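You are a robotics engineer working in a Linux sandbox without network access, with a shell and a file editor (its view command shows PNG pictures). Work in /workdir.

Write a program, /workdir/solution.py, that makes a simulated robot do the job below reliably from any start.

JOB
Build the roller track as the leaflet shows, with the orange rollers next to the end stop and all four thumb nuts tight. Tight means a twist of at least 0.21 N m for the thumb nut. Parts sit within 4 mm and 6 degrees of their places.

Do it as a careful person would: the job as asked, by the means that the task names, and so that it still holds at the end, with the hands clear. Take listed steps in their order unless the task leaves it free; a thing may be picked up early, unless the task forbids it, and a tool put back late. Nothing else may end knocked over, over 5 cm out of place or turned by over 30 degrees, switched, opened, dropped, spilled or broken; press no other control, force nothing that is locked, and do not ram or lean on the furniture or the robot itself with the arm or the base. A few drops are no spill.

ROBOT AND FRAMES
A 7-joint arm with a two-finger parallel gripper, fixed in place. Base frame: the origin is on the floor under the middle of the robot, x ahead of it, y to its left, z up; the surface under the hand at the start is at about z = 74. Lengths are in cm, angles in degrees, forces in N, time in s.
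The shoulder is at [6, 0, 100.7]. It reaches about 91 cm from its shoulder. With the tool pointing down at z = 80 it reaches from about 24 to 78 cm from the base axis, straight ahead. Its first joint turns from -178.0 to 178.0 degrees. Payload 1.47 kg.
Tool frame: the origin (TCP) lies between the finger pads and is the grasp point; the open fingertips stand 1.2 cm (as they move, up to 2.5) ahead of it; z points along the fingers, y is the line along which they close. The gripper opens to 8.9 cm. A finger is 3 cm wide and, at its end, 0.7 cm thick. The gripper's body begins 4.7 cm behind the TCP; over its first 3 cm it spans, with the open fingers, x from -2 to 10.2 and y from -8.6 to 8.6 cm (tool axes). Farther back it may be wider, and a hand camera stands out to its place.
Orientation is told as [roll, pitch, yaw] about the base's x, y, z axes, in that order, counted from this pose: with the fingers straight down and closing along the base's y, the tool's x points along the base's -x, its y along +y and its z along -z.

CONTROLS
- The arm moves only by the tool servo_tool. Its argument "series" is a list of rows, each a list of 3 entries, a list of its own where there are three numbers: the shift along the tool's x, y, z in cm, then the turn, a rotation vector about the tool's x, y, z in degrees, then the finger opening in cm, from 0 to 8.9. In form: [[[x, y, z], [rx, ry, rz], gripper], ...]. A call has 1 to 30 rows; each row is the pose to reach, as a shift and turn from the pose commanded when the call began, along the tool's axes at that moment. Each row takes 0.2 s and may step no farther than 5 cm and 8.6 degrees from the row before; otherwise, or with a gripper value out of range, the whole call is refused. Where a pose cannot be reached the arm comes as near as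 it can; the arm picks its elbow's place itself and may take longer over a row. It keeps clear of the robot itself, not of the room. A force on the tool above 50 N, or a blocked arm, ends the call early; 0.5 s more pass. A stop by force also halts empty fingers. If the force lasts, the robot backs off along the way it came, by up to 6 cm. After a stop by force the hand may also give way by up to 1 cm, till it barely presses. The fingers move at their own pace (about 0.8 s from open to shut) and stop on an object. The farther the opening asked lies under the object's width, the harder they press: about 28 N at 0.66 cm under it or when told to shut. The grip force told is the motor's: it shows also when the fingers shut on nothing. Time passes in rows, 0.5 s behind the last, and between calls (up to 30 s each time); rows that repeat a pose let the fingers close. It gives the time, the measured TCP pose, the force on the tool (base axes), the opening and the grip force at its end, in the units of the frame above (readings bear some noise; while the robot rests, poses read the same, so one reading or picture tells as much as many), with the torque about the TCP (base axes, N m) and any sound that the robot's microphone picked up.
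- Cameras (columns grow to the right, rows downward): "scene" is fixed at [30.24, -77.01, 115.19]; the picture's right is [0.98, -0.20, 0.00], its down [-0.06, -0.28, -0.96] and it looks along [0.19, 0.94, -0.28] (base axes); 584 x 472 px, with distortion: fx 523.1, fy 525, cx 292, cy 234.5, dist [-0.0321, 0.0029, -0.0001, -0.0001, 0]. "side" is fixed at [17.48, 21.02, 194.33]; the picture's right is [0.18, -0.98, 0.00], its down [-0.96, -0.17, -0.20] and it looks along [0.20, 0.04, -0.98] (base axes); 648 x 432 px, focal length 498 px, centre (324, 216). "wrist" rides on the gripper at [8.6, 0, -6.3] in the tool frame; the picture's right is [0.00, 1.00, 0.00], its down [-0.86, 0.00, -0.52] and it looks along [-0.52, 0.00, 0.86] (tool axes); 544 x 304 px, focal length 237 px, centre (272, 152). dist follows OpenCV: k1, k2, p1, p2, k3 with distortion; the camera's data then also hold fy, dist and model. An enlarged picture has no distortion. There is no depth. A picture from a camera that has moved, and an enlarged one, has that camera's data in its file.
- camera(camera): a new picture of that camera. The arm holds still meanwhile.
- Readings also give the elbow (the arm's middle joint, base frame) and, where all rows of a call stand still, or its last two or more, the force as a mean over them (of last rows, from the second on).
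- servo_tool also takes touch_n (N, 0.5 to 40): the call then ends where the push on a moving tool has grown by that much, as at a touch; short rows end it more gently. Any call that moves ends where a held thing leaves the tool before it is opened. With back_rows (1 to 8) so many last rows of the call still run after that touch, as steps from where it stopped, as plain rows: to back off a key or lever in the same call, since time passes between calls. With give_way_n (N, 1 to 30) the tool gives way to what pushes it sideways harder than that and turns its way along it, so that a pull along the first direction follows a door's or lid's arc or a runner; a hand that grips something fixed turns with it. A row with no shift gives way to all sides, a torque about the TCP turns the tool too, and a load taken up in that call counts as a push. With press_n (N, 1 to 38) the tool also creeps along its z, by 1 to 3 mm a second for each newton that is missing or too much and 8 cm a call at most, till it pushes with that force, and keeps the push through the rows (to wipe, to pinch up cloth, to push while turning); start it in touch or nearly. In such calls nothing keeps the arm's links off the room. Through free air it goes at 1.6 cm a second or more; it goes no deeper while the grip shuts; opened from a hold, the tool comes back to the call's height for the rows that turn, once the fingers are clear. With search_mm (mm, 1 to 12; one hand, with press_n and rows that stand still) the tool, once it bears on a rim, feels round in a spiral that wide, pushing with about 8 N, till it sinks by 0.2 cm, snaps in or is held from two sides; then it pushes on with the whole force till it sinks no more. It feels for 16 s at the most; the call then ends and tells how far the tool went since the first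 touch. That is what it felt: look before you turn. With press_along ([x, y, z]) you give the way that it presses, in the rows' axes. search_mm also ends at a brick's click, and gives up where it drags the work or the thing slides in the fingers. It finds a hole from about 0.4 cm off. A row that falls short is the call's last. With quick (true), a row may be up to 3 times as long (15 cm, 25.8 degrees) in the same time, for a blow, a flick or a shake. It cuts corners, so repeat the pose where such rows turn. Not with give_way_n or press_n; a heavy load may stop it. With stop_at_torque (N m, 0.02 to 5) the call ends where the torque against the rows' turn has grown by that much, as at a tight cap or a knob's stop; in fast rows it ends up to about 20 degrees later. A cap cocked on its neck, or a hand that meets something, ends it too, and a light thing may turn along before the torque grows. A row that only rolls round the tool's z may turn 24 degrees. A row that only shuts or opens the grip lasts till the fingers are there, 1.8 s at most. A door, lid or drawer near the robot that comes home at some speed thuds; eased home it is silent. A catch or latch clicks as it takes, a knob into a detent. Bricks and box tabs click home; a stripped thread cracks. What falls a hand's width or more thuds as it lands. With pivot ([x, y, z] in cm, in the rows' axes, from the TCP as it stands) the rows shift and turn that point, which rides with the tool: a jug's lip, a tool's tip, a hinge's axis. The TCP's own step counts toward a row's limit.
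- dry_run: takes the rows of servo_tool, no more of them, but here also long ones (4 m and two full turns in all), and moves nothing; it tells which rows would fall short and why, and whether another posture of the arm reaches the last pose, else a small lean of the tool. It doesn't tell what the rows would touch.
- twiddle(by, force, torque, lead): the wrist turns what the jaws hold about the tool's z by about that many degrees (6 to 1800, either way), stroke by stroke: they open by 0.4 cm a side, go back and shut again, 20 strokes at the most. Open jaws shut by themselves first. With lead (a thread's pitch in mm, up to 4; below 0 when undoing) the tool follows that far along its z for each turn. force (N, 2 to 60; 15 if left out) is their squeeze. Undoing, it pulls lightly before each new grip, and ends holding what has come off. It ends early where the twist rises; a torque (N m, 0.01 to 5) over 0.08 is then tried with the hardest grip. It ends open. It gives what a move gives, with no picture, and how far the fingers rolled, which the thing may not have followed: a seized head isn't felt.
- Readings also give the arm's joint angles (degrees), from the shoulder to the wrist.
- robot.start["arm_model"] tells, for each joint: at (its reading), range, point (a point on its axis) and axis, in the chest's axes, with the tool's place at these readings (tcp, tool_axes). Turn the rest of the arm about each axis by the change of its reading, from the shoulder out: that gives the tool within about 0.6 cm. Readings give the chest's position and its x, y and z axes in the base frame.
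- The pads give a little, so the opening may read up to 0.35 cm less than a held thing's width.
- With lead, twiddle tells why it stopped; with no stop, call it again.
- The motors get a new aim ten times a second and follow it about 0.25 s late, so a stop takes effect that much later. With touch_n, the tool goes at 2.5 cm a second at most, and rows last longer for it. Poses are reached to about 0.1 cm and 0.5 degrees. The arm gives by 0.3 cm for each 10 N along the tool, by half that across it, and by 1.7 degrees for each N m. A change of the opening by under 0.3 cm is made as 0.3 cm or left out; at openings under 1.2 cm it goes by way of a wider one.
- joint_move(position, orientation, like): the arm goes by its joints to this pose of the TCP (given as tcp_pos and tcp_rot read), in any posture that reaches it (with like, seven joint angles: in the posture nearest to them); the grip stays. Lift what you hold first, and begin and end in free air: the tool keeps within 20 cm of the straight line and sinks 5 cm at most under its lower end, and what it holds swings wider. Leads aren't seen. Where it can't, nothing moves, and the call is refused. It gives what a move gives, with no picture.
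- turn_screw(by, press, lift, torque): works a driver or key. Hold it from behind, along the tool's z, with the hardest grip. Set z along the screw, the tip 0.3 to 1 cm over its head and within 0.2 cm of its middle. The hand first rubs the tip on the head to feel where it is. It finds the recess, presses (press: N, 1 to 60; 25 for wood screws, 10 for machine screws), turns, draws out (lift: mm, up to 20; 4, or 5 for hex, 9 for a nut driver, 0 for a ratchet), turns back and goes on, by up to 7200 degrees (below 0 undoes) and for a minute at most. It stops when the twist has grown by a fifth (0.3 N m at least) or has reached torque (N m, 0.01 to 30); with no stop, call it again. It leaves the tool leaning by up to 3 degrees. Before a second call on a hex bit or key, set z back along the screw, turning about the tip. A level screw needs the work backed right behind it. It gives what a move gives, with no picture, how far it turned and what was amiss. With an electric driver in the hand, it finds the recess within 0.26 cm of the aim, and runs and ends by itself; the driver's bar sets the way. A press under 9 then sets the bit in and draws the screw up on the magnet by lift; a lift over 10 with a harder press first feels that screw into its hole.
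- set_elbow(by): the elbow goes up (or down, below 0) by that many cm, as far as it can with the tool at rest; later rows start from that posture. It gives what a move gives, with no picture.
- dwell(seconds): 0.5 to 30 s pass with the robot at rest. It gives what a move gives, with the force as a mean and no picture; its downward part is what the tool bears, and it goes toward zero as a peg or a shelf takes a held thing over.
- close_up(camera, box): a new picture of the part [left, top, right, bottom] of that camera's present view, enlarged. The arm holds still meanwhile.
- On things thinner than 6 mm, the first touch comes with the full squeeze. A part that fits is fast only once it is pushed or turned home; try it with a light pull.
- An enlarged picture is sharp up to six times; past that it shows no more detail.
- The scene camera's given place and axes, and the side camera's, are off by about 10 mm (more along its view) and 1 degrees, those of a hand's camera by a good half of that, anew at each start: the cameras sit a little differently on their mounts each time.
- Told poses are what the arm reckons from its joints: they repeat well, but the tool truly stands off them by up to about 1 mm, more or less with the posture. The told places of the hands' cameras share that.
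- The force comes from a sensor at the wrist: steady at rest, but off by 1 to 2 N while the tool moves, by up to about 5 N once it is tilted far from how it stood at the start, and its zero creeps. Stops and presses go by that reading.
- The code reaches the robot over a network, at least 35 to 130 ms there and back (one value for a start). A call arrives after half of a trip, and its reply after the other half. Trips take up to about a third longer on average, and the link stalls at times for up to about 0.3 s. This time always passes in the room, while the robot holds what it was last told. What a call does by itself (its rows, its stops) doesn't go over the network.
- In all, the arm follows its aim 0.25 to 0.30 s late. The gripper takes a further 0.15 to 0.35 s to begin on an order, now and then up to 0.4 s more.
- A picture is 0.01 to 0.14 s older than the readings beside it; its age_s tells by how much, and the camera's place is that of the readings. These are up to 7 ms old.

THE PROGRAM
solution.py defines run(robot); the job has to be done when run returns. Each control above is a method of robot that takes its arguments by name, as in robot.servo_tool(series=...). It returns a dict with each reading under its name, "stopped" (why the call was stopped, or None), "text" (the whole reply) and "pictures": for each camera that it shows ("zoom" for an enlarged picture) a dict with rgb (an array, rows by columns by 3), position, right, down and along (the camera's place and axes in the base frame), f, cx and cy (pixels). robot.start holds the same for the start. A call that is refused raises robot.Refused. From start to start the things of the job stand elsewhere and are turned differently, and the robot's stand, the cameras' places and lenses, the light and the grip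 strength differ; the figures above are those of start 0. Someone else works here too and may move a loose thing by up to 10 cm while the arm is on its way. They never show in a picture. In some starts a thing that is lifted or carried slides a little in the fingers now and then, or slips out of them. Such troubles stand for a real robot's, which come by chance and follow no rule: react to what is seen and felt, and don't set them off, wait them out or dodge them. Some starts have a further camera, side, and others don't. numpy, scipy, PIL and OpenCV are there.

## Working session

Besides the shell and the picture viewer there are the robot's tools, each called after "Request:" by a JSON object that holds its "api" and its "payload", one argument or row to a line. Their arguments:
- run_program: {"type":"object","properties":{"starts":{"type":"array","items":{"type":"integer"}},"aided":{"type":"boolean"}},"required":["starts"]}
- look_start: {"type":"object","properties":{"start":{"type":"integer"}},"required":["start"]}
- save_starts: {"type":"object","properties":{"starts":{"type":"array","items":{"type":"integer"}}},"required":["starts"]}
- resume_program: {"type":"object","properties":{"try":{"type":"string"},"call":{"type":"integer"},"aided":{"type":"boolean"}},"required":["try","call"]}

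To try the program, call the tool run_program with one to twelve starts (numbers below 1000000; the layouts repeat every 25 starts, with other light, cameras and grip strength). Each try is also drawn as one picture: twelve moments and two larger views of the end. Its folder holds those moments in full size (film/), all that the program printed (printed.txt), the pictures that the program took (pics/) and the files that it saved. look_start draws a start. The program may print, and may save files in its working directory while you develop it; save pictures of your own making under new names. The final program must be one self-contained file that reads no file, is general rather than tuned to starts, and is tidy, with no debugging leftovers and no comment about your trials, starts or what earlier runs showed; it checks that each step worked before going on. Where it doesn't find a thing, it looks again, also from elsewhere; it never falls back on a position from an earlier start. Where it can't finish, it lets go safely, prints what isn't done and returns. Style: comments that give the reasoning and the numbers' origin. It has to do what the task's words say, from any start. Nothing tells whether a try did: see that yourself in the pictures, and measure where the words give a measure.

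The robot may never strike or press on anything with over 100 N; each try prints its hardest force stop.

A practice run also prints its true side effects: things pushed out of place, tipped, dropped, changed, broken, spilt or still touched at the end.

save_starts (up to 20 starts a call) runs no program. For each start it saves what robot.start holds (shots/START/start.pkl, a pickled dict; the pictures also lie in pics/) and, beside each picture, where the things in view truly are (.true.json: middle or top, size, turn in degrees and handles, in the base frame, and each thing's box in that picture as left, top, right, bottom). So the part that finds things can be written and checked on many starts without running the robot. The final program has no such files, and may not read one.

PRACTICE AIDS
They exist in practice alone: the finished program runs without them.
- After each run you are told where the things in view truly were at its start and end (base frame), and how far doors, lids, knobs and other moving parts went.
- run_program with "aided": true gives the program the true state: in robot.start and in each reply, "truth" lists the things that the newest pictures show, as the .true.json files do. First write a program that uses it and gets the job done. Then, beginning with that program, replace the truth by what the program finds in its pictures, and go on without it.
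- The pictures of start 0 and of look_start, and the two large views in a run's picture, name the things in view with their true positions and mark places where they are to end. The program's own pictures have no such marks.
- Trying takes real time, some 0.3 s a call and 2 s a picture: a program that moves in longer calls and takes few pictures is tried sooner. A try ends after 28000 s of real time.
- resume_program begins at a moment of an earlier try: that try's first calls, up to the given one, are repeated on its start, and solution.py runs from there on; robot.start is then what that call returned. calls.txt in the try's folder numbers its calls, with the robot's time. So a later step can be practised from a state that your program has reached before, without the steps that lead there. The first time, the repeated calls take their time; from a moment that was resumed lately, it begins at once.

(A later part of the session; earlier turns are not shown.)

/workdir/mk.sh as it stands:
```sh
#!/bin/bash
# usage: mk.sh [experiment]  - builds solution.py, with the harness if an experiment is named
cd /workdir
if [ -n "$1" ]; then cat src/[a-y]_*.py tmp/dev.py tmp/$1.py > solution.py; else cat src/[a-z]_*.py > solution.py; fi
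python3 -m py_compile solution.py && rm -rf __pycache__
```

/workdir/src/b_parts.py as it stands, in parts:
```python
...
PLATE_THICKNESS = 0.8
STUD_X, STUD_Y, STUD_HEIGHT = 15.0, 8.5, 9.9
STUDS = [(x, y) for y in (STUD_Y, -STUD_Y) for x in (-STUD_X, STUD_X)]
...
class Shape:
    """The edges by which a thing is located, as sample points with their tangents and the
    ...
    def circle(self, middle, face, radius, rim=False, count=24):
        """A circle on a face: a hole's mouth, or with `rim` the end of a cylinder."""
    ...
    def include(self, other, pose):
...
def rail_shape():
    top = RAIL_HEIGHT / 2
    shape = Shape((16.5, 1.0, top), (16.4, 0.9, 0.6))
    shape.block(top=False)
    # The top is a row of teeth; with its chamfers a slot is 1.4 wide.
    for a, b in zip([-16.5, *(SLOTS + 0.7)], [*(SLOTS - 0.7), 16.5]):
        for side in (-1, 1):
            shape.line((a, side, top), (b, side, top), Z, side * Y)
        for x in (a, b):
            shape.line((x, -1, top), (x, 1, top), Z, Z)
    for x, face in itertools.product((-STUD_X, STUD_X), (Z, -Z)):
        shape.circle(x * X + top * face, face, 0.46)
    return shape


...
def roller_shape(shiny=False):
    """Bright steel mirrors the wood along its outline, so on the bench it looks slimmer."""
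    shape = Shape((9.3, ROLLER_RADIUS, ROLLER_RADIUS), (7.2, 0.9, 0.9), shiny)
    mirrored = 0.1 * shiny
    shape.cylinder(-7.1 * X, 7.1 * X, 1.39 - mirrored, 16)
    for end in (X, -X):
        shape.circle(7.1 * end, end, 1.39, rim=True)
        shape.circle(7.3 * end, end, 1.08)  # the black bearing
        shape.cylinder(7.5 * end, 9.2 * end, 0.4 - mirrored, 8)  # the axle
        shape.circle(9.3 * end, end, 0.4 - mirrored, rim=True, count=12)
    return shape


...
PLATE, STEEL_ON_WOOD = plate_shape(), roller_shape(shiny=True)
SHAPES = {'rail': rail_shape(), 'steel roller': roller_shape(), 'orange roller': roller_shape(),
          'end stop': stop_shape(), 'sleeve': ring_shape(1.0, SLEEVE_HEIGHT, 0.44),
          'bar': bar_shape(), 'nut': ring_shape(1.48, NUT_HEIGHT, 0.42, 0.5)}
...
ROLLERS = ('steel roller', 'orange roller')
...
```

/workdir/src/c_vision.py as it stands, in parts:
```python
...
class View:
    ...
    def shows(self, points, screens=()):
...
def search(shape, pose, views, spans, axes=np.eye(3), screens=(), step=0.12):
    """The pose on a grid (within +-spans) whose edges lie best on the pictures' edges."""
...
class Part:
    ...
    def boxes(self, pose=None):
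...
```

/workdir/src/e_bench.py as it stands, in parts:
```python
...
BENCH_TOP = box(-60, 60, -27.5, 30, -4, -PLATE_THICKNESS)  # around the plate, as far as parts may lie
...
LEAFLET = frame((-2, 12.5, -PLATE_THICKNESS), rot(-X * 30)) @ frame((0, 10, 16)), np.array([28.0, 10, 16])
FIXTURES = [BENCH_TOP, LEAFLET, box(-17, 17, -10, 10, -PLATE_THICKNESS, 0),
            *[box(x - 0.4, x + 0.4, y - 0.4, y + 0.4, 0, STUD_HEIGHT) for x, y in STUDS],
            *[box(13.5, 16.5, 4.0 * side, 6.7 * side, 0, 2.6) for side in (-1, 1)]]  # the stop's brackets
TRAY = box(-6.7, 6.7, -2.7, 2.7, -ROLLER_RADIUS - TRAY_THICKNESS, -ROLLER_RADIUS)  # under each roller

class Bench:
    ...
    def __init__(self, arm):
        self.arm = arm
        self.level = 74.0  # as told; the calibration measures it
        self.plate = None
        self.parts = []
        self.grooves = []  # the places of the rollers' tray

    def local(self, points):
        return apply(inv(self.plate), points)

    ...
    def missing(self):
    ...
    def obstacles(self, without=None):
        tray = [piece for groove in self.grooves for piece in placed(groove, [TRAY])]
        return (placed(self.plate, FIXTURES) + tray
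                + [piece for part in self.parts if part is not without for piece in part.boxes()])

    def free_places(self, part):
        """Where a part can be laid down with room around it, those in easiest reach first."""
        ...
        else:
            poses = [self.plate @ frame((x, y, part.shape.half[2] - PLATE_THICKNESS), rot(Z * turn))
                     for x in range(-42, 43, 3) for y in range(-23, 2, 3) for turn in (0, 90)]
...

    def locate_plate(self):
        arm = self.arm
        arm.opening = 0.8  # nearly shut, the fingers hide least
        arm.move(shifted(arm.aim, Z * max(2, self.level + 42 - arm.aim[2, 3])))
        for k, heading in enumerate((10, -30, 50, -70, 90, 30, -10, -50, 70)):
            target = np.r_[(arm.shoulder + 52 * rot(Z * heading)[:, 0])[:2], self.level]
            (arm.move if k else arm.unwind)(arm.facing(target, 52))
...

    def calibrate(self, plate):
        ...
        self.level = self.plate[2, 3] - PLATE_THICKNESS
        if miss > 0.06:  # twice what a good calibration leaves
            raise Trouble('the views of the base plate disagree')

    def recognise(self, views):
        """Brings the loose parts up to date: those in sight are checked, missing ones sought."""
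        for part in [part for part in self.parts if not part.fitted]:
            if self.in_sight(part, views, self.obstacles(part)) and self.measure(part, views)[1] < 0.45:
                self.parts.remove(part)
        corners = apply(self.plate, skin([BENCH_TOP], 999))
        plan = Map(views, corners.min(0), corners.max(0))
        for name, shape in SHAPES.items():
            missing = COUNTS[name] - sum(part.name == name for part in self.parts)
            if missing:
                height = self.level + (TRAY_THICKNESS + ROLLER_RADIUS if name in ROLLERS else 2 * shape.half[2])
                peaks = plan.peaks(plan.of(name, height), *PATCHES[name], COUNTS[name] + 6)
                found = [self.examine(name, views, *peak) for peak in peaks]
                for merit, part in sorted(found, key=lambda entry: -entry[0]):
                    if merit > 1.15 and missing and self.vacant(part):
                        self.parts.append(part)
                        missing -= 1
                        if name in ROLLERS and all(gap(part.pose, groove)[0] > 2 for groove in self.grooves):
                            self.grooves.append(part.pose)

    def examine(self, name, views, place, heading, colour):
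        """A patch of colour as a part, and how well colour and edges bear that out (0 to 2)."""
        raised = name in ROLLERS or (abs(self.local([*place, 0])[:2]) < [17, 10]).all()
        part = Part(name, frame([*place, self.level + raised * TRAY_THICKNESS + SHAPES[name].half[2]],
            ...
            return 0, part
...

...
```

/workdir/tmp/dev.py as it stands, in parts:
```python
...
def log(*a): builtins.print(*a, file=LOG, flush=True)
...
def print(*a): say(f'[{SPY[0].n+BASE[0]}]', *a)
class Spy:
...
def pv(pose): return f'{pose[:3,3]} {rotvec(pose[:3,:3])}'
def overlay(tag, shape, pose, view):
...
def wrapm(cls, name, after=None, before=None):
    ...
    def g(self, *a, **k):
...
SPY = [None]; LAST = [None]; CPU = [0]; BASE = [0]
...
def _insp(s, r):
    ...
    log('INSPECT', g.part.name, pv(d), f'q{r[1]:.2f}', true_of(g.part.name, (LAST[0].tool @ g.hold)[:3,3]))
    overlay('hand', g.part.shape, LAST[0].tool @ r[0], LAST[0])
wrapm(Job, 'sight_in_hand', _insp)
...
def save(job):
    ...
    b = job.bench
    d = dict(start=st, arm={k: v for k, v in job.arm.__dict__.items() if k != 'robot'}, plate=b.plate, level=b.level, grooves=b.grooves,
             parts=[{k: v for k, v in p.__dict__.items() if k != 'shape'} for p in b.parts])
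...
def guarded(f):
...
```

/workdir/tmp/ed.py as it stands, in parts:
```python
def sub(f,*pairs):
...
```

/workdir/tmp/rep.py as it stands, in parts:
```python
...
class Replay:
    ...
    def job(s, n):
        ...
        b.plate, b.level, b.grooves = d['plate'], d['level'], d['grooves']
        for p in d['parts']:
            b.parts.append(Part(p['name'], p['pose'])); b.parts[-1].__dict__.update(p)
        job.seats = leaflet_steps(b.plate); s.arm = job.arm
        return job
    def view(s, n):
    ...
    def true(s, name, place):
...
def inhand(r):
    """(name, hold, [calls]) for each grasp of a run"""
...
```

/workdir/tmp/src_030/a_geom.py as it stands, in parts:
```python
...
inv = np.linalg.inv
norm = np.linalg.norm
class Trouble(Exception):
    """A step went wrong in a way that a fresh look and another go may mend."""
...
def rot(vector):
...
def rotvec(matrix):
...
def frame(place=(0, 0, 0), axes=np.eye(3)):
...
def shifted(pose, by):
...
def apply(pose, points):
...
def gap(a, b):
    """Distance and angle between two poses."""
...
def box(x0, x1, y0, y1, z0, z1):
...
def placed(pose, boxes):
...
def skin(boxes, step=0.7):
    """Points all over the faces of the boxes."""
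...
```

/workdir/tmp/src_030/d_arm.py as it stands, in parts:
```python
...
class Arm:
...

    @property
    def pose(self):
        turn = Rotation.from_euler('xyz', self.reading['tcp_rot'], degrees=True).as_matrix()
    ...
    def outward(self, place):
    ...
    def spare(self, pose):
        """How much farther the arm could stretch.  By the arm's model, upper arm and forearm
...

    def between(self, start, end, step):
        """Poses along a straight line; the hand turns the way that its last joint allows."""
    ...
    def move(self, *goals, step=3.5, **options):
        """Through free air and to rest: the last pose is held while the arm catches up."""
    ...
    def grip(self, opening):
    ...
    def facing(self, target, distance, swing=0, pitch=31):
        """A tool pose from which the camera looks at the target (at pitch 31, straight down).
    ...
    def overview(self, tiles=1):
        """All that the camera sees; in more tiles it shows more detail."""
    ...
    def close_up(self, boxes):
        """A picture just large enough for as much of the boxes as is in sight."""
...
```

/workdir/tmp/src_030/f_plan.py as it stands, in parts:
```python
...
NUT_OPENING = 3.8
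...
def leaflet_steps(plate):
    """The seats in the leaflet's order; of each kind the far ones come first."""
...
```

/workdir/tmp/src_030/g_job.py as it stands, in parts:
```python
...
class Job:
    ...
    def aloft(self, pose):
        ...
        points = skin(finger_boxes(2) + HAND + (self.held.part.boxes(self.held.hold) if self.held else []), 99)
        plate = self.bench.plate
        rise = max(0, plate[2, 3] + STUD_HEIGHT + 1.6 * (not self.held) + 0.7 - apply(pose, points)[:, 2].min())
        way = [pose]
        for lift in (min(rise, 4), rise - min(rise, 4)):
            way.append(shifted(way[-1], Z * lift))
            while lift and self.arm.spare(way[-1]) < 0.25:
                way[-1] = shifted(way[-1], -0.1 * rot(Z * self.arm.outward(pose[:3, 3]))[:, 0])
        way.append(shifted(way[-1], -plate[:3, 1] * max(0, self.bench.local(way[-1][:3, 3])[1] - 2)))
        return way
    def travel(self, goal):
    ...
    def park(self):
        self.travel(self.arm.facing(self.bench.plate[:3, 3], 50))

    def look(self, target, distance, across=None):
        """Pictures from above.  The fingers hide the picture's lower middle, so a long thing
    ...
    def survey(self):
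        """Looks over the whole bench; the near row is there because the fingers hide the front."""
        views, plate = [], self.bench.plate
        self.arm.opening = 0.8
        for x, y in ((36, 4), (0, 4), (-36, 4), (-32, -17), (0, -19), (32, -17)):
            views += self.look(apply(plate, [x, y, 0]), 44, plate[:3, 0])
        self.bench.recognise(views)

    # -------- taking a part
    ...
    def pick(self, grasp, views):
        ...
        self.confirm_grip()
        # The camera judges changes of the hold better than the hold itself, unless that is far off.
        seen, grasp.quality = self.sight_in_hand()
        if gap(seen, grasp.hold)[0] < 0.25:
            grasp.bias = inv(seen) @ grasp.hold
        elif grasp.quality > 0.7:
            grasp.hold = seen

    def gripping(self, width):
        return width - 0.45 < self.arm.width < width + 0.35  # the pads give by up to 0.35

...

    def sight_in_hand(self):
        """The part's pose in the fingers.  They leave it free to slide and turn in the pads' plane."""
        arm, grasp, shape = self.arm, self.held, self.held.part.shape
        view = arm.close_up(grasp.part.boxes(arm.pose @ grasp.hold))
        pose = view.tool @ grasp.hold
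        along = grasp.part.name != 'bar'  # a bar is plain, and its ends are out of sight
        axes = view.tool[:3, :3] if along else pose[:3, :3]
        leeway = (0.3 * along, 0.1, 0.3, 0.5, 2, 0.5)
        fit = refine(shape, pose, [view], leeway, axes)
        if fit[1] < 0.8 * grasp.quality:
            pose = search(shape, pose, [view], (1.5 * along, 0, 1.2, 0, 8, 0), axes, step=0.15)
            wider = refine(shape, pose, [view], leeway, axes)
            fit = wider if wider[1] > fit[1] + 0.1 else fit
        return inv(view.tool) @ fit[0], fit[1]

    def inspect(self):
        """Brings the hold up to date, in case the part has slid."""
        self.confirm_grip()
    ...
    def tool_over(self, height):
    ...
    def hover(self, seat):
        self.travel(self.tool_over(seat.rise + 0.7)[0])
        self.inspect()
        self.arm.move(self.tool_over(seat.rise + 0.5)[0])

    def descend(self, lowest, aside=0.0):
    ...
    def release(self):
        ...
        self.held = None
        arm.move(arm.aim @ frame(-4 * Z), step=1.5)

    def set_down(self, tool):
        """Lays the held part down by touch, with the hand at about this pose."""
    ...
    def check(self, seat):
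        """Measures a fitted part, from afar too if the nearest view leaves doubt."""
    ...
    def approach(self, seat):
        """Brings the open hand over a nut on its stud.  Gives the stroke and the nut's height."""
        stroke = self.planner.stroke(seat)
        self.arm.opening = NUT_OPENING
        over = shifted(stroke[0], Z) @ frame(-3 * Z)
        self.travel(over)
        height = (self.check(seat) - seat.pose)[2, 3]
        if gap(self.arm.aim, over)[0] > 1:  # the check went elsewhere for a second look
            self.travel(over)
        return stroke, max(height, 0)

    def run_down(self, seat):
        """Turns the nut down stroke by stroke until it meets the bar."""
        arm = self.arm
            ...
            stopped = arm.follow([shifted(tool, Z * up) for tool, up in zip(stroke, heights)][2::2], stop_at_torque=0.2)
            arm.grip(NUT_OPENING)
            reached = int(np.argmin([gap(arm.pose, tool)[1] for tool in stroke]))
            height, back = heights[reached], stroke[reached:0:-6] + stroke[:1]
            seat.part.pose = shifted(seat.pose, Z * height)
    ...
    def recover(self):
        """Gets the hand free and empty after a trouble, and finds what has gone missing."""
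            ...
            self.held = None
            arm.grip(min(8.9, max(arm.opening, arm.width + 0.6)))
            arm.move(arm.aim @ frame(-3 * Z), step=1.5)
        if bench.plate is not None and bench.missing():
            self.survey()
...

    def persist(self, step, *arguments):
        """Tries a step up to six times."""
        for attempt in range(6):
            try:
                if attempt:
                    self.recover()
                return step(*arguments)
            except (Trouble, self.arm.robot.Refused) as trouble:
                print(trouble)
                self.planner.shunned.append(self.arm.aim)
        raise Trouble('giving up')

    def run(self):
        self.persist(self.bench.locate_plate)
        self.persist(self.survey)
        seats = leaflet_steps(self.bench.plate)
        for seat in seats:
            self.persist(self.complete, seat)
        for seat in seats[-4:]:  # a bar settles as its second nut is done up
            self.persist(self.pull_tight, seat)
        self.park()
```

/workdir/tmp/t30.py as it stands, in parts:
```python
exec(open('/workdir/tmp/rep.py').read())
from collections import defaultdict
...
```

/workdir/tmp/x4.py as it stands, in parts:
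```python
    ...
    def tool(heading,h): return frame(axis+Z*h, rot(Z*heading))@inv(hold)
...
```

```bash
cd /workdir; python3 - <<'E'
exec(open('/workdir/tmp/ed.py').read())
sub('src/b_parts.py',("shape.circle(7.3 * end, end, 1.08)  # the black bearing","shape.circle(7.3 * end, end, 1.1, rim=True)  # the chamfer ends at the black bearing"))

# ---- arm
sub('src/d_arm.py',("""    def between(self, start, end, step):""","""    def within(self, pose):
        \"\"\"The pose, drawn in towards the robot if it is out of reach.\"\"\"
        while self.spare(pose) < 0.25 and norm((pose[:3, 3] - self.shoulder)[:2]) > 20:
            pose = shifted(pose, -0.1 * rot(Z * self.outward(pose[:3, 3]))[:, 0])
        return pose

    def between(self, start, end, step):"""),
("""    @property
    def twist(self):""","""    def let_go(self, opening):
        \"\"\"Opens the fingers and backs them off along their length.\"\"\"
        self.grip(min(opening, 8.9))
        self.move(*[self.within(self.aim @ frame(-back * Z)) for back in (2, 4)], step=1.5)

    @property
    def twist(self):"""))

# ---- bench
sub('src/e_bench.py',("""FIXTURES = [BENCH_TOP, LEAFLET, box(-17, 17, -10, 10, -PLATE_THICKNESS, 0),
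            *[box(x - 0.4, x + 0.4, y - 0.4, y + 0.4, 0, STUD_HEIGHT) for x, y in STUDS],
            *[box(13.5, 16.5, 4.0 * side, 6.7 * side, 0, 2.6) for side in (-1, 1)]]  # the stop's brackets
""","""PLATE_BOXES = [box(-17, 17, -10, 10, -PLATE_THICKNESS, 0),
               *[box(x - 0.4, x + 0.4, y - 0.4, y + 0.4, 0, STUD_HEIGHT) for x, y in STUDS],
               *[box(13.5, 16.5, 4.0 * side, 6.7 * side, 0, 2.6) for side in (-1, 1)]]  # the stop's brackets
"""),
("""        self.plate = None
        self.parts = []
""","""        self.plate = None
        self.site = None  # the plate's first pose: bench and leaflet are counted from there
        self.seats = []
        self.parts = []
"""),
("return apply(inv(self.plate), points)","return apply(inv(self.site), points)"),
("""        return (placed(self.plate, FIXTURES) + tray
""","""        return (placed(self.site, [BENCH_TOP, LEAFLET]) + placed(self.plate, PLATE_BOXES) + tray
"""),
("poses = [self.plate @ frame((x, y, part","poses = [self.site @ frame((x, y, part"),
("""        if miss > 0.06:  # twice what a good calibration leaves
            raise Trouble('the views of the base plate disagree')
""","""        if miss > 0.06:  # twice what a good calibration leaves
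            raise Trouble('the views of the base plate disagree')
        self.site, self.seats = self.plate, leaflet_steps(self.plate)

    def follow_track(self, views, screens=(), anywhere=False):
        \"\"\"The plate lies loose on the bench.  Measures it with all that is on it, and tells
        whether the views show it.\"\"\"
        track, pose = Shape(PLATE.half, (0, 0, 0)), self.plate
        track.include(PLATE, np.eye(4))
        fitted = [part for part in self.parts if part.fitted]
        for part in fitted:
            track.include(part.shape, inv(self.plate) @ part.pose)
        if anywhere:
            pose = search(track, pose, views, (12, 12, 0, 0, 0, 30), screens=screens, step=0.6)
        pose = search(track, pose, views, (0.75, 0.75, 0, 0, 0, 1.5), screens=screens, step=0.15)
        pose, quality = refine(track, pose, views, (1, 1, 0, 0, 0, 1), screens=screens)
        corners = [(x, y, 0) for x, y in STUDS]
        if quality > 0.4 and norm(apply(pose - self.plate, corners), axis=1).max() > 0.2:  # less is noise
            change, self.plate = pose @ inv(self.plate), pose
            for thing in self.seats + fitted:
                thing.pose = change @ thing.pose
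        return quality > 0.4
"""),
("corners = apply(self.plate, skin([BENCH_TOP], 999))","corners = apply(self.site, skin([BENCH_TOP], 999))"),
("(abs(self.local([*place, 0])[:2]) < [17, 10]).all()","(abs(apply(inv(self.plate), [*place, 0])[:2]) < [17, 10]).all()"))

# ---- job
sub('src/g_job.py',("""        way = [pose]
        for lift in (min(rise, 4), rise - min(rise, 4)):
            way.append(shifted(way[-1], Z * lift))
            while lift and self.arm.spare(way[-1]) < 0.25:
                way[-1] = shifted(way[-1], -0.1 * rot(Z * self.arm.outward(pose[:3, 3]))[:, 0])
        way.append(shifted(way[-1], -plate[:3, 1] * max(0,""","""        way = [pose] + [self.arm.within(shifted(pose, Z * lift)) for lift in (min(rise, 4), rise)]
        way.append(shifted(way[-1], -self.bench.site[:3, 1] * max(0,"""),
("""        plate = self.bench.plate
        rise = max(0, plate[2, 3] + STUD_HEIGHT""","""        rise = max(0, self.bench.plate[2, 3] + STUD_HEIGHT"""),
("self.travel(self.arm.facing(self.bench.plate[:3, 3], 50))","self.travel(self.arm.facing(self.bench.site[:3, 3], 50))"),
("""        views, plate = [], self.bench.plate
""","""        views, site = [], self.bench.site
"""),
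("""            views += self.look(apply(plate, [x, y, 0]), 44, plate[:3, 0])
        self.bench.recognise(views)
""","""            views += self.look(apply(site, [x, y, 0]), 44, site[:3, 0])
        self.bench.recognise(views)

    def follow_track(self):
        \"\"\"Makes sure of the track's place before the hand goes down to it.  Tells its move.\"\"\"
        arm, bench, before = self.arm, self.bench, self.bench.plate
        load = self.held.part.boxes(arm.pose @ self.held.hold) if self.held else []
        if not bench.follow_track(arm.overview(), load):
            views = self.look(before[:3, 3], 48, before[:3, 0])
            if not bench.follow_track(views, anywhere=True):
                raise Trouble('the track is not where it was')
        return bench.plate @ inv(before)
"""))
between('src/g_job.py',"        # The camera judges changes","    def gripping","""        # The camera judges changes of the hold better than the hold itself, unless that is far off.
        seen, grasp.quality = self.sight_in_hand()
        along = (inv(grasp.hold) @ seen)[0, 3]
        if abs(along) > 0.25 and grasp.quality > 0.7:
            grasp.hold = grasp.hold @ frame(along * X)
        if gap(seen, grasp.hold)[0] < 0.35:
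            grasp.bias = inv(seen) @ grasp.hold

""")
between('src/g_job.py',"    def sight_in_hand","    def inspect",'''    def sight_in_hand(self):
        """The part's pose in the fingers.  It may slide and turn in the pads' plane, most readily
        downwards.  Left out is what the camera can't tell: a plain part's place along its length
        with no end in sight, and a roller's tilt."""
        arm, grasp, name = self.arm, self.held, self.held.part.name
        view, shape = arm.close_up(grasp.part.boxes(arm.pose @ grasp.hold)), SHAPES[name]
        pose = view.tool @ grasp.hold @ inv(grasp.bias)
        axes, tilts = pose[:3, :3], name not in ROLLERS
        along = name != 'bar' if tilts else view.shows(apply(pose, [[7.6, 0, 1.2]]))[0]
        leeway, best = ((0.3 if tilts else 0.1) * along, 0.1, 0.3, 0.5 * tilts, 2 * tilts, 0.5), (pose, -1)
        for k, spans in enumerate(([0] * 6, (0, 0, 1.2, 0, 0, 0), (1.5 * along, 0, 1.2, 0, 8 * tilts, 0))):
            if k < 2 or best[1] < 0.75 * grasp.quality:
                fit = refine(shape, search(shape, pose, [view], spans, axes), [view], leeway, axes)
                best = fit if fit[1] > best[1] + 0.08 else best
        return inv(view.tool) @ best[0], best[1]

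''')
sub('src/g_job.py',("""        self.inspect()
        self.arm.move(self.tool_over(seat.rise + 0.5)[0])
""","""        self.held.end = self.follow_track() @ self.held.end
        if gap(self.arm.aim, self.tool_over(seat.rise + 0.7)[0])[0] > 1:
            self.travel(self.tool_over(seat.rise + 0.7)[0])
        self.inspect()
        self.arm.move(self.tool_over(seat.rise + 0.5)[0])
"""),
("""            self.inspect()
            if self.height() > max(""","""            if seat.name not in ROLLERS:  # a roller that tips as one end catches would seem to have slid
                self.inspect()
            if self.height() > max("""),
("""        arm = self.arm
        arm.grip(self.held.width + 0.6)
        self.held = None
        arm.move(arm.aim @ frame(-4 * Z), step=1.5)
""","""        width, self.held = self.held.width, None
        self.arm.let_go(width + 0.6)
"""),
("""        stroke = self.planner.stroke(seat)
        self.arm.opening = NUT_OPENING
        over = shifted(stroke[0], Z) @ frame(-3 * Z)
        self.travel(over)
        height = (self.check(seat) - seat.pose)[2, 3]
        if gap(self.arm.aim, over)[0] > 1:  # the check went elsewhere for a second look
            self.travel(over)
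        return stroke, max(height, 0)
""","""        self.arm.opening = NUT_OPENING
        self.travel(shifted(self.planner.stroke(seat)[0], Z) @ frame(-3 * Z))
        self.follow_track()
        height = (self.check(seat) - seat.pose)[2, 3]
        stroke = self.planner.stroke(seat)
        over = shifted(stroke[0], Z) @ frame(-3 * Z)
        if gap(self.arm.aim, over)[0] > 1:  # it took a second look from elsewhere
            self.travel(over)
        return stroke, max(height, 0)
"""),
("""                arm.move(arm.aim @ frame(-4 * Z), step=1.5)
                return
""","""                return arm.let_go(NUT_OPENING)
"""),
("""        arm.grip(NUT_OPENING)
        arm.move(arm.aim @ frame(-4 * Z), step=1.5)
        if borne""","""        arm.let_go(NUT_OPENING)
        if borne"""),
("""            arm.grip(min(8.9, max(arm.opening, arm.width + 0.6)))
            arm.move(arm.aim @ frame(-3 * Z), step=1.5)
        if bench.plate is not None and bench.missing():""","""            arm.let_go(max(arm.opening, arm.width + 0.6))
        if bench.seats and bench.missing():"""))
between('src/g_job.py',"    def persist(",None,'''    def persist(self, step, *arguments):
        """Tries a step up to six times; from the third time on, with the hand set differently."""
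        self.planner.shunned = []
        for attempt in range(6):
            try:
                if attempt:
                    self.recover()
                return step(*arguments)
            except (Trouble, self.arm.robot.Refused) as trouble:
                print(trouble)
                self.planner.shunned += [self.arm.aim] * (attempt > 0)
        raise Trouble('giving up')

    def run(self):
        self.persist(self.bench.locate_plate)
        self.persist(self.survey)
        for seat in self.bench.seats:
            self.persist(self.complete, seat)
        for seat in self.bench.seats[-4:]:  # a bar settles as its second nut is done up
            self.persist(self.pull_tight, seat)
        self.park()
''')

# ---- harness
sub('tmp/dev.py',("d = dict(start=st,","d = dict(site=b.site, start=st,"),
("""    job.seats = leaflet_steps(b.plate)
""","""    b.site = d.get('site', b.plate); job.seats = b.seats = leaflet_steps(b.plate)
"""),
("""    for p in d['parts']:
        if isinstance(p, tuple): p = dict(name=p[0], pose=p[1], fitted=p[2])
""","""    for p in d['parts']:
"""),
("overlay('hand', g.part.shape,","overlay('hand', SHAPES[g.part.name],"))
open('/workdir/tmp/dev.py','a').write('''
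_refine = refine
LASTFIT = [None]
def refine(shape, pose, views, leeway, *a, **k):
    r = _refine(shape, pose, views, leeway, *a, **k); LASTFIT[0] = shape, r, views
    return r
_before = [None]
def _track(s, r, views, screens=(), anywhere=False):
    shape, (pose, q), _ = LASTFIT[0]; P = _before[0]
    T = [t for t in (SPY[0].truth or []) if 'plate' in t['name']]
    log('TRACK', 'wide' * anywhere, pv(inv(P) @ pose), f'q{q:.2f} max{norm(apply(pose - P, [(x, y, 0) for x, y in STUDS]), axis=1).max():.2f} cpu{CPU[0]:.1f}', 'MOVED' * (s.plate is not P), *[f"TRUE{np.array(t['centre'])[:2] - P[:2,3]} yaw{t['yaw']}" for t in T])
    overlay('track', shape, pose, views[0])
wrapm(Bench, 'follow_track', _track, lambda s, *a, **k: _before.__setitem__(0, s.plate))
''')
sub('tmp/rep.py',("job.seats = leaflet_steps(b.plate);","b.site = d.get('site', b.plate); job.seats = b.seats = leaflet_steps(b.plate);"))
E
cat > tmp/x1.py <<'E'
def run(robot):
    job = load(robot, '/workdir/runs/029_start5/state_105.pkl')
    def go():
        for seat in job.seats[2:]: job.persist(job.complete, seat)
    guarded(go)
E
./mk.sh x0 && echo ok; python3 - <<'E'
import json,glob
f=glob.glob('/workdir/shots/5/pics/*wrist*.true.json')[0]
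for f in glob.glob('/workdir/shots/5/pics/*.true.json'):
    T=json.load(open(f)); T = T if isinstance(T,list) else T['things']
    print(f,sorted({t['name'] for t in T}))
E
```

```text
ok
/workdir/shots/5/pics/000_wrist.true.json ['brake roller', 'end stop', 'guide bar', 'slotted side rail', 'spacer sleeve', 'steel roller', 'thumb nut']
/workdir/shots/5/pics/000_side.true.json ['brake roller', 'end stop', 'guide bar', 'slotted side rail', 'spacer sleeve', 'steel roller', 'thumb nut']
/workdir/shots/5/pics/000_scene.true.json ['brake roller', 'end stop', 'guide bar', 'slotted side rail', 'spacer sleeve', 'steel roller', 'thumb nut']
```

```bash
cd /workdir; cat > tmp/t31.py <<'E'
exec(open('/workdir/tmp/rep.py').read())
_r=refine
def refine(*a,**k):
    global LASTFIT
    LASTFIT=_r(*a,**k); return LASTFIT
for run in ('029_start2','030_start5'):
    r=Replay(run); r.job(r.states[0][1])
    for name,h,calls in inhand(r):
        if len(calls)<2: continue
        n=max(s for _,s in r.states if s<calls[0]); job=r.job(n); b=job.bench; v=r.view(calls[1]); P=b.plate
        t=time.time(); ok=b.follow_track([v],Part(name,v.tool@h).boxes()); d=inv(P)@LASTFIT[0]
        print(run,name,calls[1],ok,d[:3,3],rotvec(d[:3,:3])[2].round(2),round(LASTFIT[1],2),norm(apply(LASTFIT[0]-P,[(x,y,0) for x,y in STUDS]),axis=1).max().round(2),round(time.time()-t,1))
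E
python3 tmp/t31.py
```

```text
029_start2 rail 71 True [-0.04  0.03  0.  ] -0.04 1.0 0.06 0.1
029_start2 rail 91 True [0.03 0.04 0.  ] -0.17 0.96 0.1 0.1
029_start2 steel roller 111 True [ 0.07 -0.01  0.  ] -0.11 0.96 0.1 0.1
029_start2 steel roller 140 True [ 0.05 -0.02  0.  ] -0.23 0.75 0.12 0.1
029_start2 steel roller 158 True [ 0.02 -0.    0.  ] -0.16 0.69 0.06 0.1
029_start2 steel roller 177 True [0.04 0.01 0.  ] -0.1 0.68 0.07 0.1
029_start2 orange roller 195 True [0.02 0.03 0.  ] -0.08 0.59 0.06 0.1
029_start2 orange roller 214 True [0.04 0.02 0.  ] -0.11 0.6 0.08 0.1
029_start2 end stop 232 True [-0.   -0.04  0.  ] 0.04 0.6 0.05 0.1
029_start2 sleeve 250 True [ 0.03 -0.08  0.  ] -0.21 0.68 0.15 0.1
029_start2 sleeve 269 True [-0.07 -0.02  0.  ] -0.03 0.72 0.08 0.1
029_start2 sleeve 289 False [0.01 0.   0.  ] 0.0 0.04 0.01 0.1
029_start2 sleeve 308 False [-0.44 -1.81  0.  ] -0.13 0.08 1.9 0.1
029_start2 bar 328 True [0.05 0.01 0.  ] -0.16 0.66 0.09 0.2
029_start2 bar 349 True [0.05 0.06 0.  ] -0.07 0.72 0.1 0.2
029_start2 nut 367 False [ 0.03 -0.16  0.  ] -0.32 0.36 0.26 0.1
029_start2 nut 462 False [-0.03  0.03  0.  ] -0.27 0.28 0.12 0.1
029_start2 nut 603 False [-0.03 -0.13  0.  ] 0.03 0.24 0.15 0.1
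029_start2 nut 703 False [ 0.01 -0.18  0.  ] 0.49 0.28 0.32 0.1
030_start5 rail 99 True [-0.03  0.    0.  ] 0.05 0.9 0.04 0.2
030_start5 steel roller 124 True [0.03 0.   0.  ] 0.06 0.83 0.04 0.1
030_start5 steel roller 192 True [0.02 0.03 0.  ] -0.13 0.74 0.08 0.1
030_start5 steel roller 213 True [0.01 0.01 0.  ] -0.03 0.58 0.02 0.1
030_start5 steel roller 240 True [-0.    0.02  0.  ] -0.03 0.56 0.03 0.1
030_start5 steel roller 268 True [-0.02 -0.07  0.  ] -0.16 0.83 0.11 0.1
030_start5 steel roller 290 True [-0.04 -0.2   0.  ] 0.43 0.69 0.33 0.1
```

```bash
cd /workdir; sed -i 's/shape = Shape((16.5, 1.0, top), (16.4, 0.9, 0.6))/shape = Shape((16.5, 1.0, top), (16.4, 0.9, top - 0.1))/' src/b_parts.py; ./mk.sh x0
```

```text
(no output)
```

Request:
{"api": "run_program", "payload": {
  "starts": [25,26,28,30,32,10],
  "aided": true
}}

```text
start 25: the program ran to its end; ended at 1953 s after 874 calls; force stops 0; side effects: none; picture: runs/031_start25/film.png
truly, at the start (base frame, cm): slotted side rail middle [22.8, 70.9, 75.8], turned 40.0 degrees; guide bar middle [25.1, 54.0, 74.8], turned 46.0 degrees; slotted side rail middle [26.9, 48.7, 75.8], turned 47.0 degrees; guide bar middle [22.5, 60.8, 74.8], turned 44.0 degrees; steel roller middle [69.9, -10.3, 76.2], turned 0.0 degrees; steel roller middle [74.0, -0.3, 76.2], turned 0.0 degrees; steel roller middle [76.1, 4.6, 76.2], turned 0.0 degrees; steel roller middle [80.2, 14.6, 76.2], turned 0.0 degrees; brake roller middle [71.9, -5.3, 76.2], turned 0.0 degrees; brake roller middle [78.1, 9.6, 76.2], turned 0.0 degrees; spacer sleeve middle [20.8, 28.8, 75.5], turned -58.0 degrees; spacer sleeve middle [37.2, 15.3, 75.5], turned -129.0 degrees; spacer sleeve middle [34.8,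 25.6, 75.5], turned 39.0 degrees; spacer sleeve middle [54.3, 6.1, 75.5], turned -62.0 degrees; end stop middle [47.7, 7.7, 77.1], turned -44.0 degrees; thumb nut middle [20.0, 34.0, 74.8], turned 136.0 degrees
truly, at the end (base frame, cm): slotted side rail middle [45.2, 25.5, 76.6], turned -45.0 degrees; guide bar middle [57.2, 37.5, 82.2], turned -45.0 degrees; slotted side rail middle [57.3, 37.5, 76.6], turned -45.0 degrees; guide bar middle [45.2, 25.5, 82.2], turned -45.0 degrees; steel roller middle [43.2, 39.8, 77.5], turned -45.0 degrees; steel roller middle [46.3, 36.4, 77.5], turned -45.0 degrees; steel roller middle [49.7, 33.2, 77.5], turned -45.0 degrees; steel roller middle [52.7, 29.8, 77.5], turned -45.0 degrees; brake roller middle [56.1, 26.7, 77.5], turned -45.0 degrees; brake roller middle [59.4, 23.4, 77.5], turned -45.0 degrees; spacer sleeve middle [46.7, 48.1, 79.9], turned -38.0 degrees; spacer sleeve middle [67.9, 26.9, 79.9], turned -54.0 degrees; spacer sleeve middle [34.6, 36.1, 79.9], turned 39.0 degrees; spacer sleeve middle [55.8, 14.8, 79.9], turned -36.0 degrees; end stop middle [61.9, 20.8, 77.9], turned -45.0 degrees; thumb nut middle [67.8, 26.9, 83.8], turned -26.0 degrees

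start 26: the program ran to its end; ended at 2076 s after 932 calls; force stops 0; side effects: none; picture: runs/031_start26/film.png
truly, at the start (base frame, cm): slotted side rail middle [62.5, 18.5, 75.8], turned 0.0 degrees; guide bar middle [60.8, 31.6, 74.8], turned 0.0 degrees; slotted side rail middle [59.9, 23.7, 75.8], turned 6.0 degrees; guide bar middle [60.3, 36.6, 74.8], turned 1.0 degrees; steel roller middle [54.6, -42.2, 76.2], turned 0.0 degrees; steel roller middle [65.4, -42.1, 76.2], turned 0.0 degrees; steel roller middle [70.8, -42.0, 76.2], turned 0.0 degrees; steel roller middle [81.6, -41.9, 76.2], turned 0.0 degrees; brake roller middle [60.0, -42.1, 76.2], turned 0.0 degrees; brake roller middle [76.2, -42.0, 76.2], turned 0.0 degrees; spacer sleeve middle [51.7, -5.8, 75.5], turned -60.0 degrees; spacer sleeve middle [54.1, 10.8, 75.5], turned 81.0 degrees; spacer sleeve middle [48.5, -16.9, 75.5], turned -112.0 degrees; spacer sleeve middle [52.0, -27.8, 75.5], turned -49.0 degrees; end stop middle [49.8, -11.7, 77.1], turned -97.0 degrees; thumb nut middle [46.5, 11.3, 74.8], turned -57.0 degrees
truly, at the end (base frame, cm): slotted side rail middle [60.1, -4.0, 76.6], turned -90.0 degrees; guide bar middle [77.0, -4.0, 82.2], turned -90.0 degrees; slotted side rail middle [77.1, -4.0, 76.6], turned -90.0 degrees; guide bar middle [60.0, -4.0, 82.2], turned -90.0 degrees; steel roller middle [68.6, 7.5, 77.5], turned -90.0 degrees; steel roller middle [68.7, 2.9, 77.5], turned -90.0 degrees; steel roller middle [68.6, -1.7, 77.5], turned -90.0 degrees; steel roller middle [68.6, -6.3, 77.5], turned -90.0 degrees; brake roller middle [68.6, -10.9, 77.5], turned -90.0 degrees; brake roller middle [68.6, -15.6, 77.5], turned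 -90.0 degrees; spacer sleeve middle [77.0, -19.1, 79.9], turned -121.0 degrees; spacer sleeve middle [60.0, 11.0, 79.9], turned 82.0 degrees; spacer sleeve middle [77.0, 11.0, 79.9], turned -64.0 degrees; spacer sleeve middle [60.0, -19.0, 79.9], turned -35.0 degrees; end stop middle [68.5, -19.0, 77.9], turned -90.0 degrees; thumb nut middle [77.0, -19.0, 83.8], turned -142.0 degrees

start 28: the program ran to its end; ended at 1128 s after 616 calls; force stops 0; side effects: track sleeve1 is still touched; picture: runs/031_start28/film.png
truly, at the start (base frame, cm): slotted side rail middle [71.2, 29.6, 75.8], turned -1.0 degrees; guide bar middle [64.0, 40.4, 74.8], turned 0.0 degrees; slotted side rail middle [75.9, 34.7, 75.8], turned -179.0 degrees; guide bar middle [68.5, 51.9, 74.8], turned 28.0 degrees; steel roller middle [56.9, -33.2, 76.2], turned 0.0 degrees; steel roller middle [67.6, -31.7, 76.2], turned 0.0 degrees; steel roller middle [73.0, -31.0, 76.2], turned 0.0 degrees; steel roller middle [83.7, -29.5, 76.2], turned 0.0 degrees; brake roller middle [62.3, -32.4, 76.2], turned 0.0 degrees; brake roller middle [78.4, -30.2, 76.2], turned 0.0 degrees; spacer sleeve middle [48.1, -3.0, 75.5], turned -176.0 degrees; spacer sleeve middle [61.7, -15.6, 75.5], turned 156.0 degrees; spacer sleeve middle [59.9, 23.7, 75.5], turned 38.0 degrees; spacer sleeve middle [68.4, -14.5, 75.5], turned -103.0 degrees; end stop middle [55.3, -11.1, 77.1], turned 11.0 degrees; thumb nut middle [51.8, 23.1, 74.8], turned 15.0 degrees
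truly, at the end (base frame, cm): slotted side rail middle [82.1, 5.9, 76.6], turned 90.0 degrees; guide bar middle [64.0, 40.4, 74.8], turned 0.0 degrees; slotted side rail middle [65.1, 5.9, 76.6], turned -90.0 degrees; guide bar middle [68.5, 51.9, 74.8], turned 28.0 degrees; steel roller middle [73.6, 17.4, 77.5], turned -90.0 degrees; steel roller middle [73.6, 12.8, 77.5], turned -90.0 degrees; steel roller middle [73.6, 8.2, 77.5], turned -90.0 degrees; steel roller middle [73.6, 3.7, 77.5], turned -90.0 degrees; brake roller middle [73.6, -1.0, 77.5], turned -90.0 degrees; brake roller middle [73.6, -5.6, 77.5], turned -90.0 degrees; spacer sleeve middle [82.0, 21.0, 79.9], turned -148.0 degrees; spacer sleeve middle [82.1, 21.0, 82.9], turned 99.0 degrees; spacer sleeve middle [59.9, 23.7, 75.5], turned 38.0 degrees; spacer sleeve middle [68.4, -14.5, 75.5], turned -103.0 degrees; end stop middle [73.5, -9.1, 77.9], turned 90.0 degrees; thumb nut middle [51.8, 23.1, 74.8], turned 15.0 degrees
[102] the rail is no longer where it was
[307] the sleeve is not in its place
[365] the sleeve does not go in
[429] the sleeve does not go in
[491] the sleeve does not go in
[553] the sleeve does not go in
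[616] the sleeve does not go in
FAILED Trouble('giving up')

start 30: the program ran to its end; ended at 673 s after 321 calls; force stops 0; side effects: none; picture: runs/031_start30/film.png
truly, at the start (base frame, cm): slotted side rail middle [63.1, 14.7, 75.8], turned 178.0 degrees; guide bar middle [62.5, 40.1, 74.8], turned 172.0 degrees; slotted side rail middle [55.8, 20.2, 75.8], turned 1.0 degrees; guide bar middle [72.6, 29.0, 74.8], turned 0.0 degrees; steel roller middle [51.3, -37.6, 76.2], turned 0.0 degrees; steel roller middle [62.0, -39.0, 76.2], turned 0.0 degrees; steel roller middle [67.4, -39.7, 76.2], turned 0.0 degrees; steel roller middle [78.1, -41.2, 76.2], turned 0.0 degrees; brake roller middle [56.7, -38.3, 76.2], turned 0.0 degrees; brake roller middle [72.7, -40.5, 76.2], turned 0.0 degrees; spacer sleeve middle [51.4, 32.5, 75.5], turned 109.0 degrees; spacer sleeve middle [48.9, 8.5, 75.5], turned -21.0 degrees; spacer sleeve middle [42.7, -38.5, 75.5], turned 176.0 degrees; spacer sleeve middle [40.6, -19.0, 75.5], turned 94.0 degrees; end stop middle [45.5, -23.5, 77.1], turned 0.0 degrees; thumb nut middle [42.2, 9.6, 74.8], turned -162.0 degrees
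truly, at the end (base frame, cm): slotted side rail middle [55.0, -9.1, 76.6], turned 90.0 degrees; guide bar middle [62.5, 40.1, 74.8], turned 172.0 degrees; slotted side rail middle [72.0, -9.0, 76.6], turned -90.0 degrees; guide bar middle [72.6, 29.0, 74.8], turned 0.0 degrees; steel roller middle [63.5, 2.5, 77.5], turned -90.0 degrees; steel roller middle [63.5, -2.1, 77.5], turned -90.0 degrees; steel roller middle [63.6, -6.7, 77.5], turned -90.0 degrees; steel roller middle [78.1, -41.2, 76.2], turned 164.0 degrees; brake roller middle [56.6, -38.3, 76.2], turned 164.0 degrees; brake roller middle [72.7, -40.4, 76.2], turned 164.0 degrees; spacer sleeve middle [51.4, 32.5, 75.5], turned 109.0 degrees; spacer sleeve middle [48.9, 8.5, 75.5], turned -21.0 degrees; spacer sleeve middle [42.7, -38.5, 75.5], turned 176.0 degrees; spacer sleeve middle [40.6, -19.0, 75.5], turned 94.0 degrees; end stop middle [45.5, -23.5, 77.1], turned 0.0 degrees; thumb nut middle [42.2, 9.6, 74.8], turned -162.0 degrees
[73] the rail is no longer where it was
[92] stopped in row 5: the held thing left the tool; the commanded pose is now the measured one
[142] stopped in row 5: the held thing left the tool; the commanded pose is now the measured one
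[286] the steel roller cannot be reached
[293] the steel roller cannot be reached
[300] the steel roller cannot be reached
[307] the steel roller cannot be reached
[314] the steel roller cannot be reached
[321] the steel roller cannot be reached
FAILED Trouble('giving up')

start 32: the program ran to its end; ended at 1921 s after 887 calls; force stops 0; side effects: none; picture: runs/031_start32/film.png
truly, at the start (base frame, cm): slotted side rail middle [18.0, 66.9, 75.8], turned 48.0 degrees; guide bar middle [25.6, 51.6, 74.8], turned 38.0 degrees; slotted side rail middle [27.2, 43.2, 75.8], turned 47.0 degrees; guide bar middle [25.7, 62.9, 74.8], turned 45.0 degrees; steel roller middle [67.8, -11.0, 76.2], turned 0.0 degrees; steel roller middle [72.7, -1.4, 76.2], turned 0.0 degrees; steel roller middle [75.2, 3.4, 76.2], turned 0.0 degrees; steel roller middle [80.2, 13.0, 76.2], turned 0.0 degrees; brake roller middle [70.3, -6.2, 76.2], turned 0.0 degrees; brake roller middle [77.7, 8.2, 76.2], turned 0.0 degrees; spacer sleeve middle [45.5, 14.6, 75.5], turned -28.0 degrees; spacer sleeve middle [29.5, 28.9, 75.5], turned -52.0 degrees; spacer sleeve middle [40.4, 21.6, 75.5], turned -167.0 degrees; spacer sleeve middle [64.0, 14.5, 75.5], turned -33.0 degrees; end stop middle [50.8, 5.0, 77.1], turned 63.0 degrees; thumb nut middle [28.7, 35.1, 74.8], turned -144.0 degrees
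truly, at the end (base frame, cm): slotted side rail middle [45.3, 25.5, 76.6], turned -45.0 degrees; guide bar middle [57.2, 37.5, 82.2], turned -45.0 degrees; slotted side rail middle [57.4, 37.5, 76.6], turned -45.0 degrees; guide bar middle [45.3, 25.5, 82.2], turned -45.0 degrees; steel roller middle [43.2, 39.6, 77.5], turned -45.0 degrees; steel roller middle [46.4, 36.3, 77.5], turned -45.0 degrees; steel roller middle [49.7, 33.1, 77.5], turned -45.0 degrees; steel roller middle [52.9, 29.8, 77.5], turned -45.0 degrees; brake roller middle [56.2, 26.6, 77.5], turned -45.0 degrees; brake roller middle [59.4, 23.4, 77.5], turned -45.0 degrees; spacer sleeve middle [34.6, 36.1, 79.9], turned 1.0 degrees; spacer sleeve middle [46.7, 48.1, 79.9], turned -6.0 degrees; spacer sleeve middle [67.9, 26.9, 79.9], turned -137.0 degrees; spacer sleeve middle [55.9, 14.8, 79.9], turned 7.0 degrees; end stop middle [61.9, 20.8, 77.9], turned 135.0 degrees; thumb nut middle [55.9, 14.9, 83.8], turned 61.0 degrees
[719] the nut is no longer where it was

start 10: the program ran to its end; ended at 1962 s after 901 calls; force stops 0; side effects: none; picture: runs/031_start10/film.png
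truly, at the start (base frame, cm): slotted side rail middle [56.8, 26.7, 75.8], turned 1.0 degrees; guide bar middle [52.5, 40.2, 74.8], turned 0.0 degrees; slotted side rail middle [56.9, 33.9, 75.8], turned -7.0 degrees; guide bar middle [49.1, 54.6, 74.8], turned 39.0 degrees; steel roller middle [37.0, -30.4, 76.2], turned 0.0 degrees; steel roller middle [47.8, -29.2, 76.2], turned 0.0 degrees; steel roller middle [53.1, -28.6, 76.2], turned 0.0 degrees; steel roller middle [63.9, -27.4, 76.2], turned 0.0 degrees; brake roller middle [42.4, -29.8, 76.2], turned 0.0 degrees; brake roller middle [58.5, -28.0, 76.2], turned 0.0 degrees; spacer sleeve middle [40.6, 9.4, 75.5], turned -91.0 degrees; spacer sleeve middle [34.6, 7.1, 75.5], turned -53.0 degrees; spacer sleeve middle [52.8, -15.5, 75.5], turned 125.0 degrees; spacer sleeve middle [40.6, 4.3, 75.5], turned 139.0 degrees; end stop middle [42.4, -10.2, 77.1], turned -154.0 degrees; thumb nut middle [35.7, 27.5, 74.8], turned 156.0 degrees
truly, at the end (base frame, cm): slotted side rail middle [67.0, 6.0, 76.6], turned 90.0 degrees; guide bar middle [66.9, 5.9, 82.2], turned 90.0 degrees; slotted side rail middle [50.0, 5.9, 76.6], turned 90.0 degrees; guide bar middle [50.0, 6.0, 82.2], turned 90.0 degrees; steel roller middle [58.5, 17.4, 77.5], turned -90.0 degrees; steel roller middle [58.5, 12.8, 77.5], turned -90.0 degrees; steel roller middle [58.4, 8.2, 77.5], turned -90.0 degrees; steel roller middle [58.5, 3.6, 77.5], turned -90.0 degrees; brake roller middle [58.4, -1.0, 77.5], turned -89.0 degrees; brake roller middle [58.5, -5.6, 77.5], turned -90.0 degrees; spacer sleeve middle [50.0, 21.0, 79.9], turned -77.0 degrees; spacer sleeve middle [67.0, 20.9, 79.9], turned -38.0 degrees; spacer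 sleeve middle [50.0, -9.0, 79.9], turned 171.0 degrees; spacer sleeve middle [67.0, -9.1, 79.9], turned -174.0 degrees; end stop middle [58.5, -9.1, 77.9], turned -90.0 degrees; thumb nut middle [50.0, -9.0, 83.8], turned -21.0 degrees
[96] ['heard: thud']
[96] stopped in row 7: the held thing left the tool; the commanded pose is now the measured one
```

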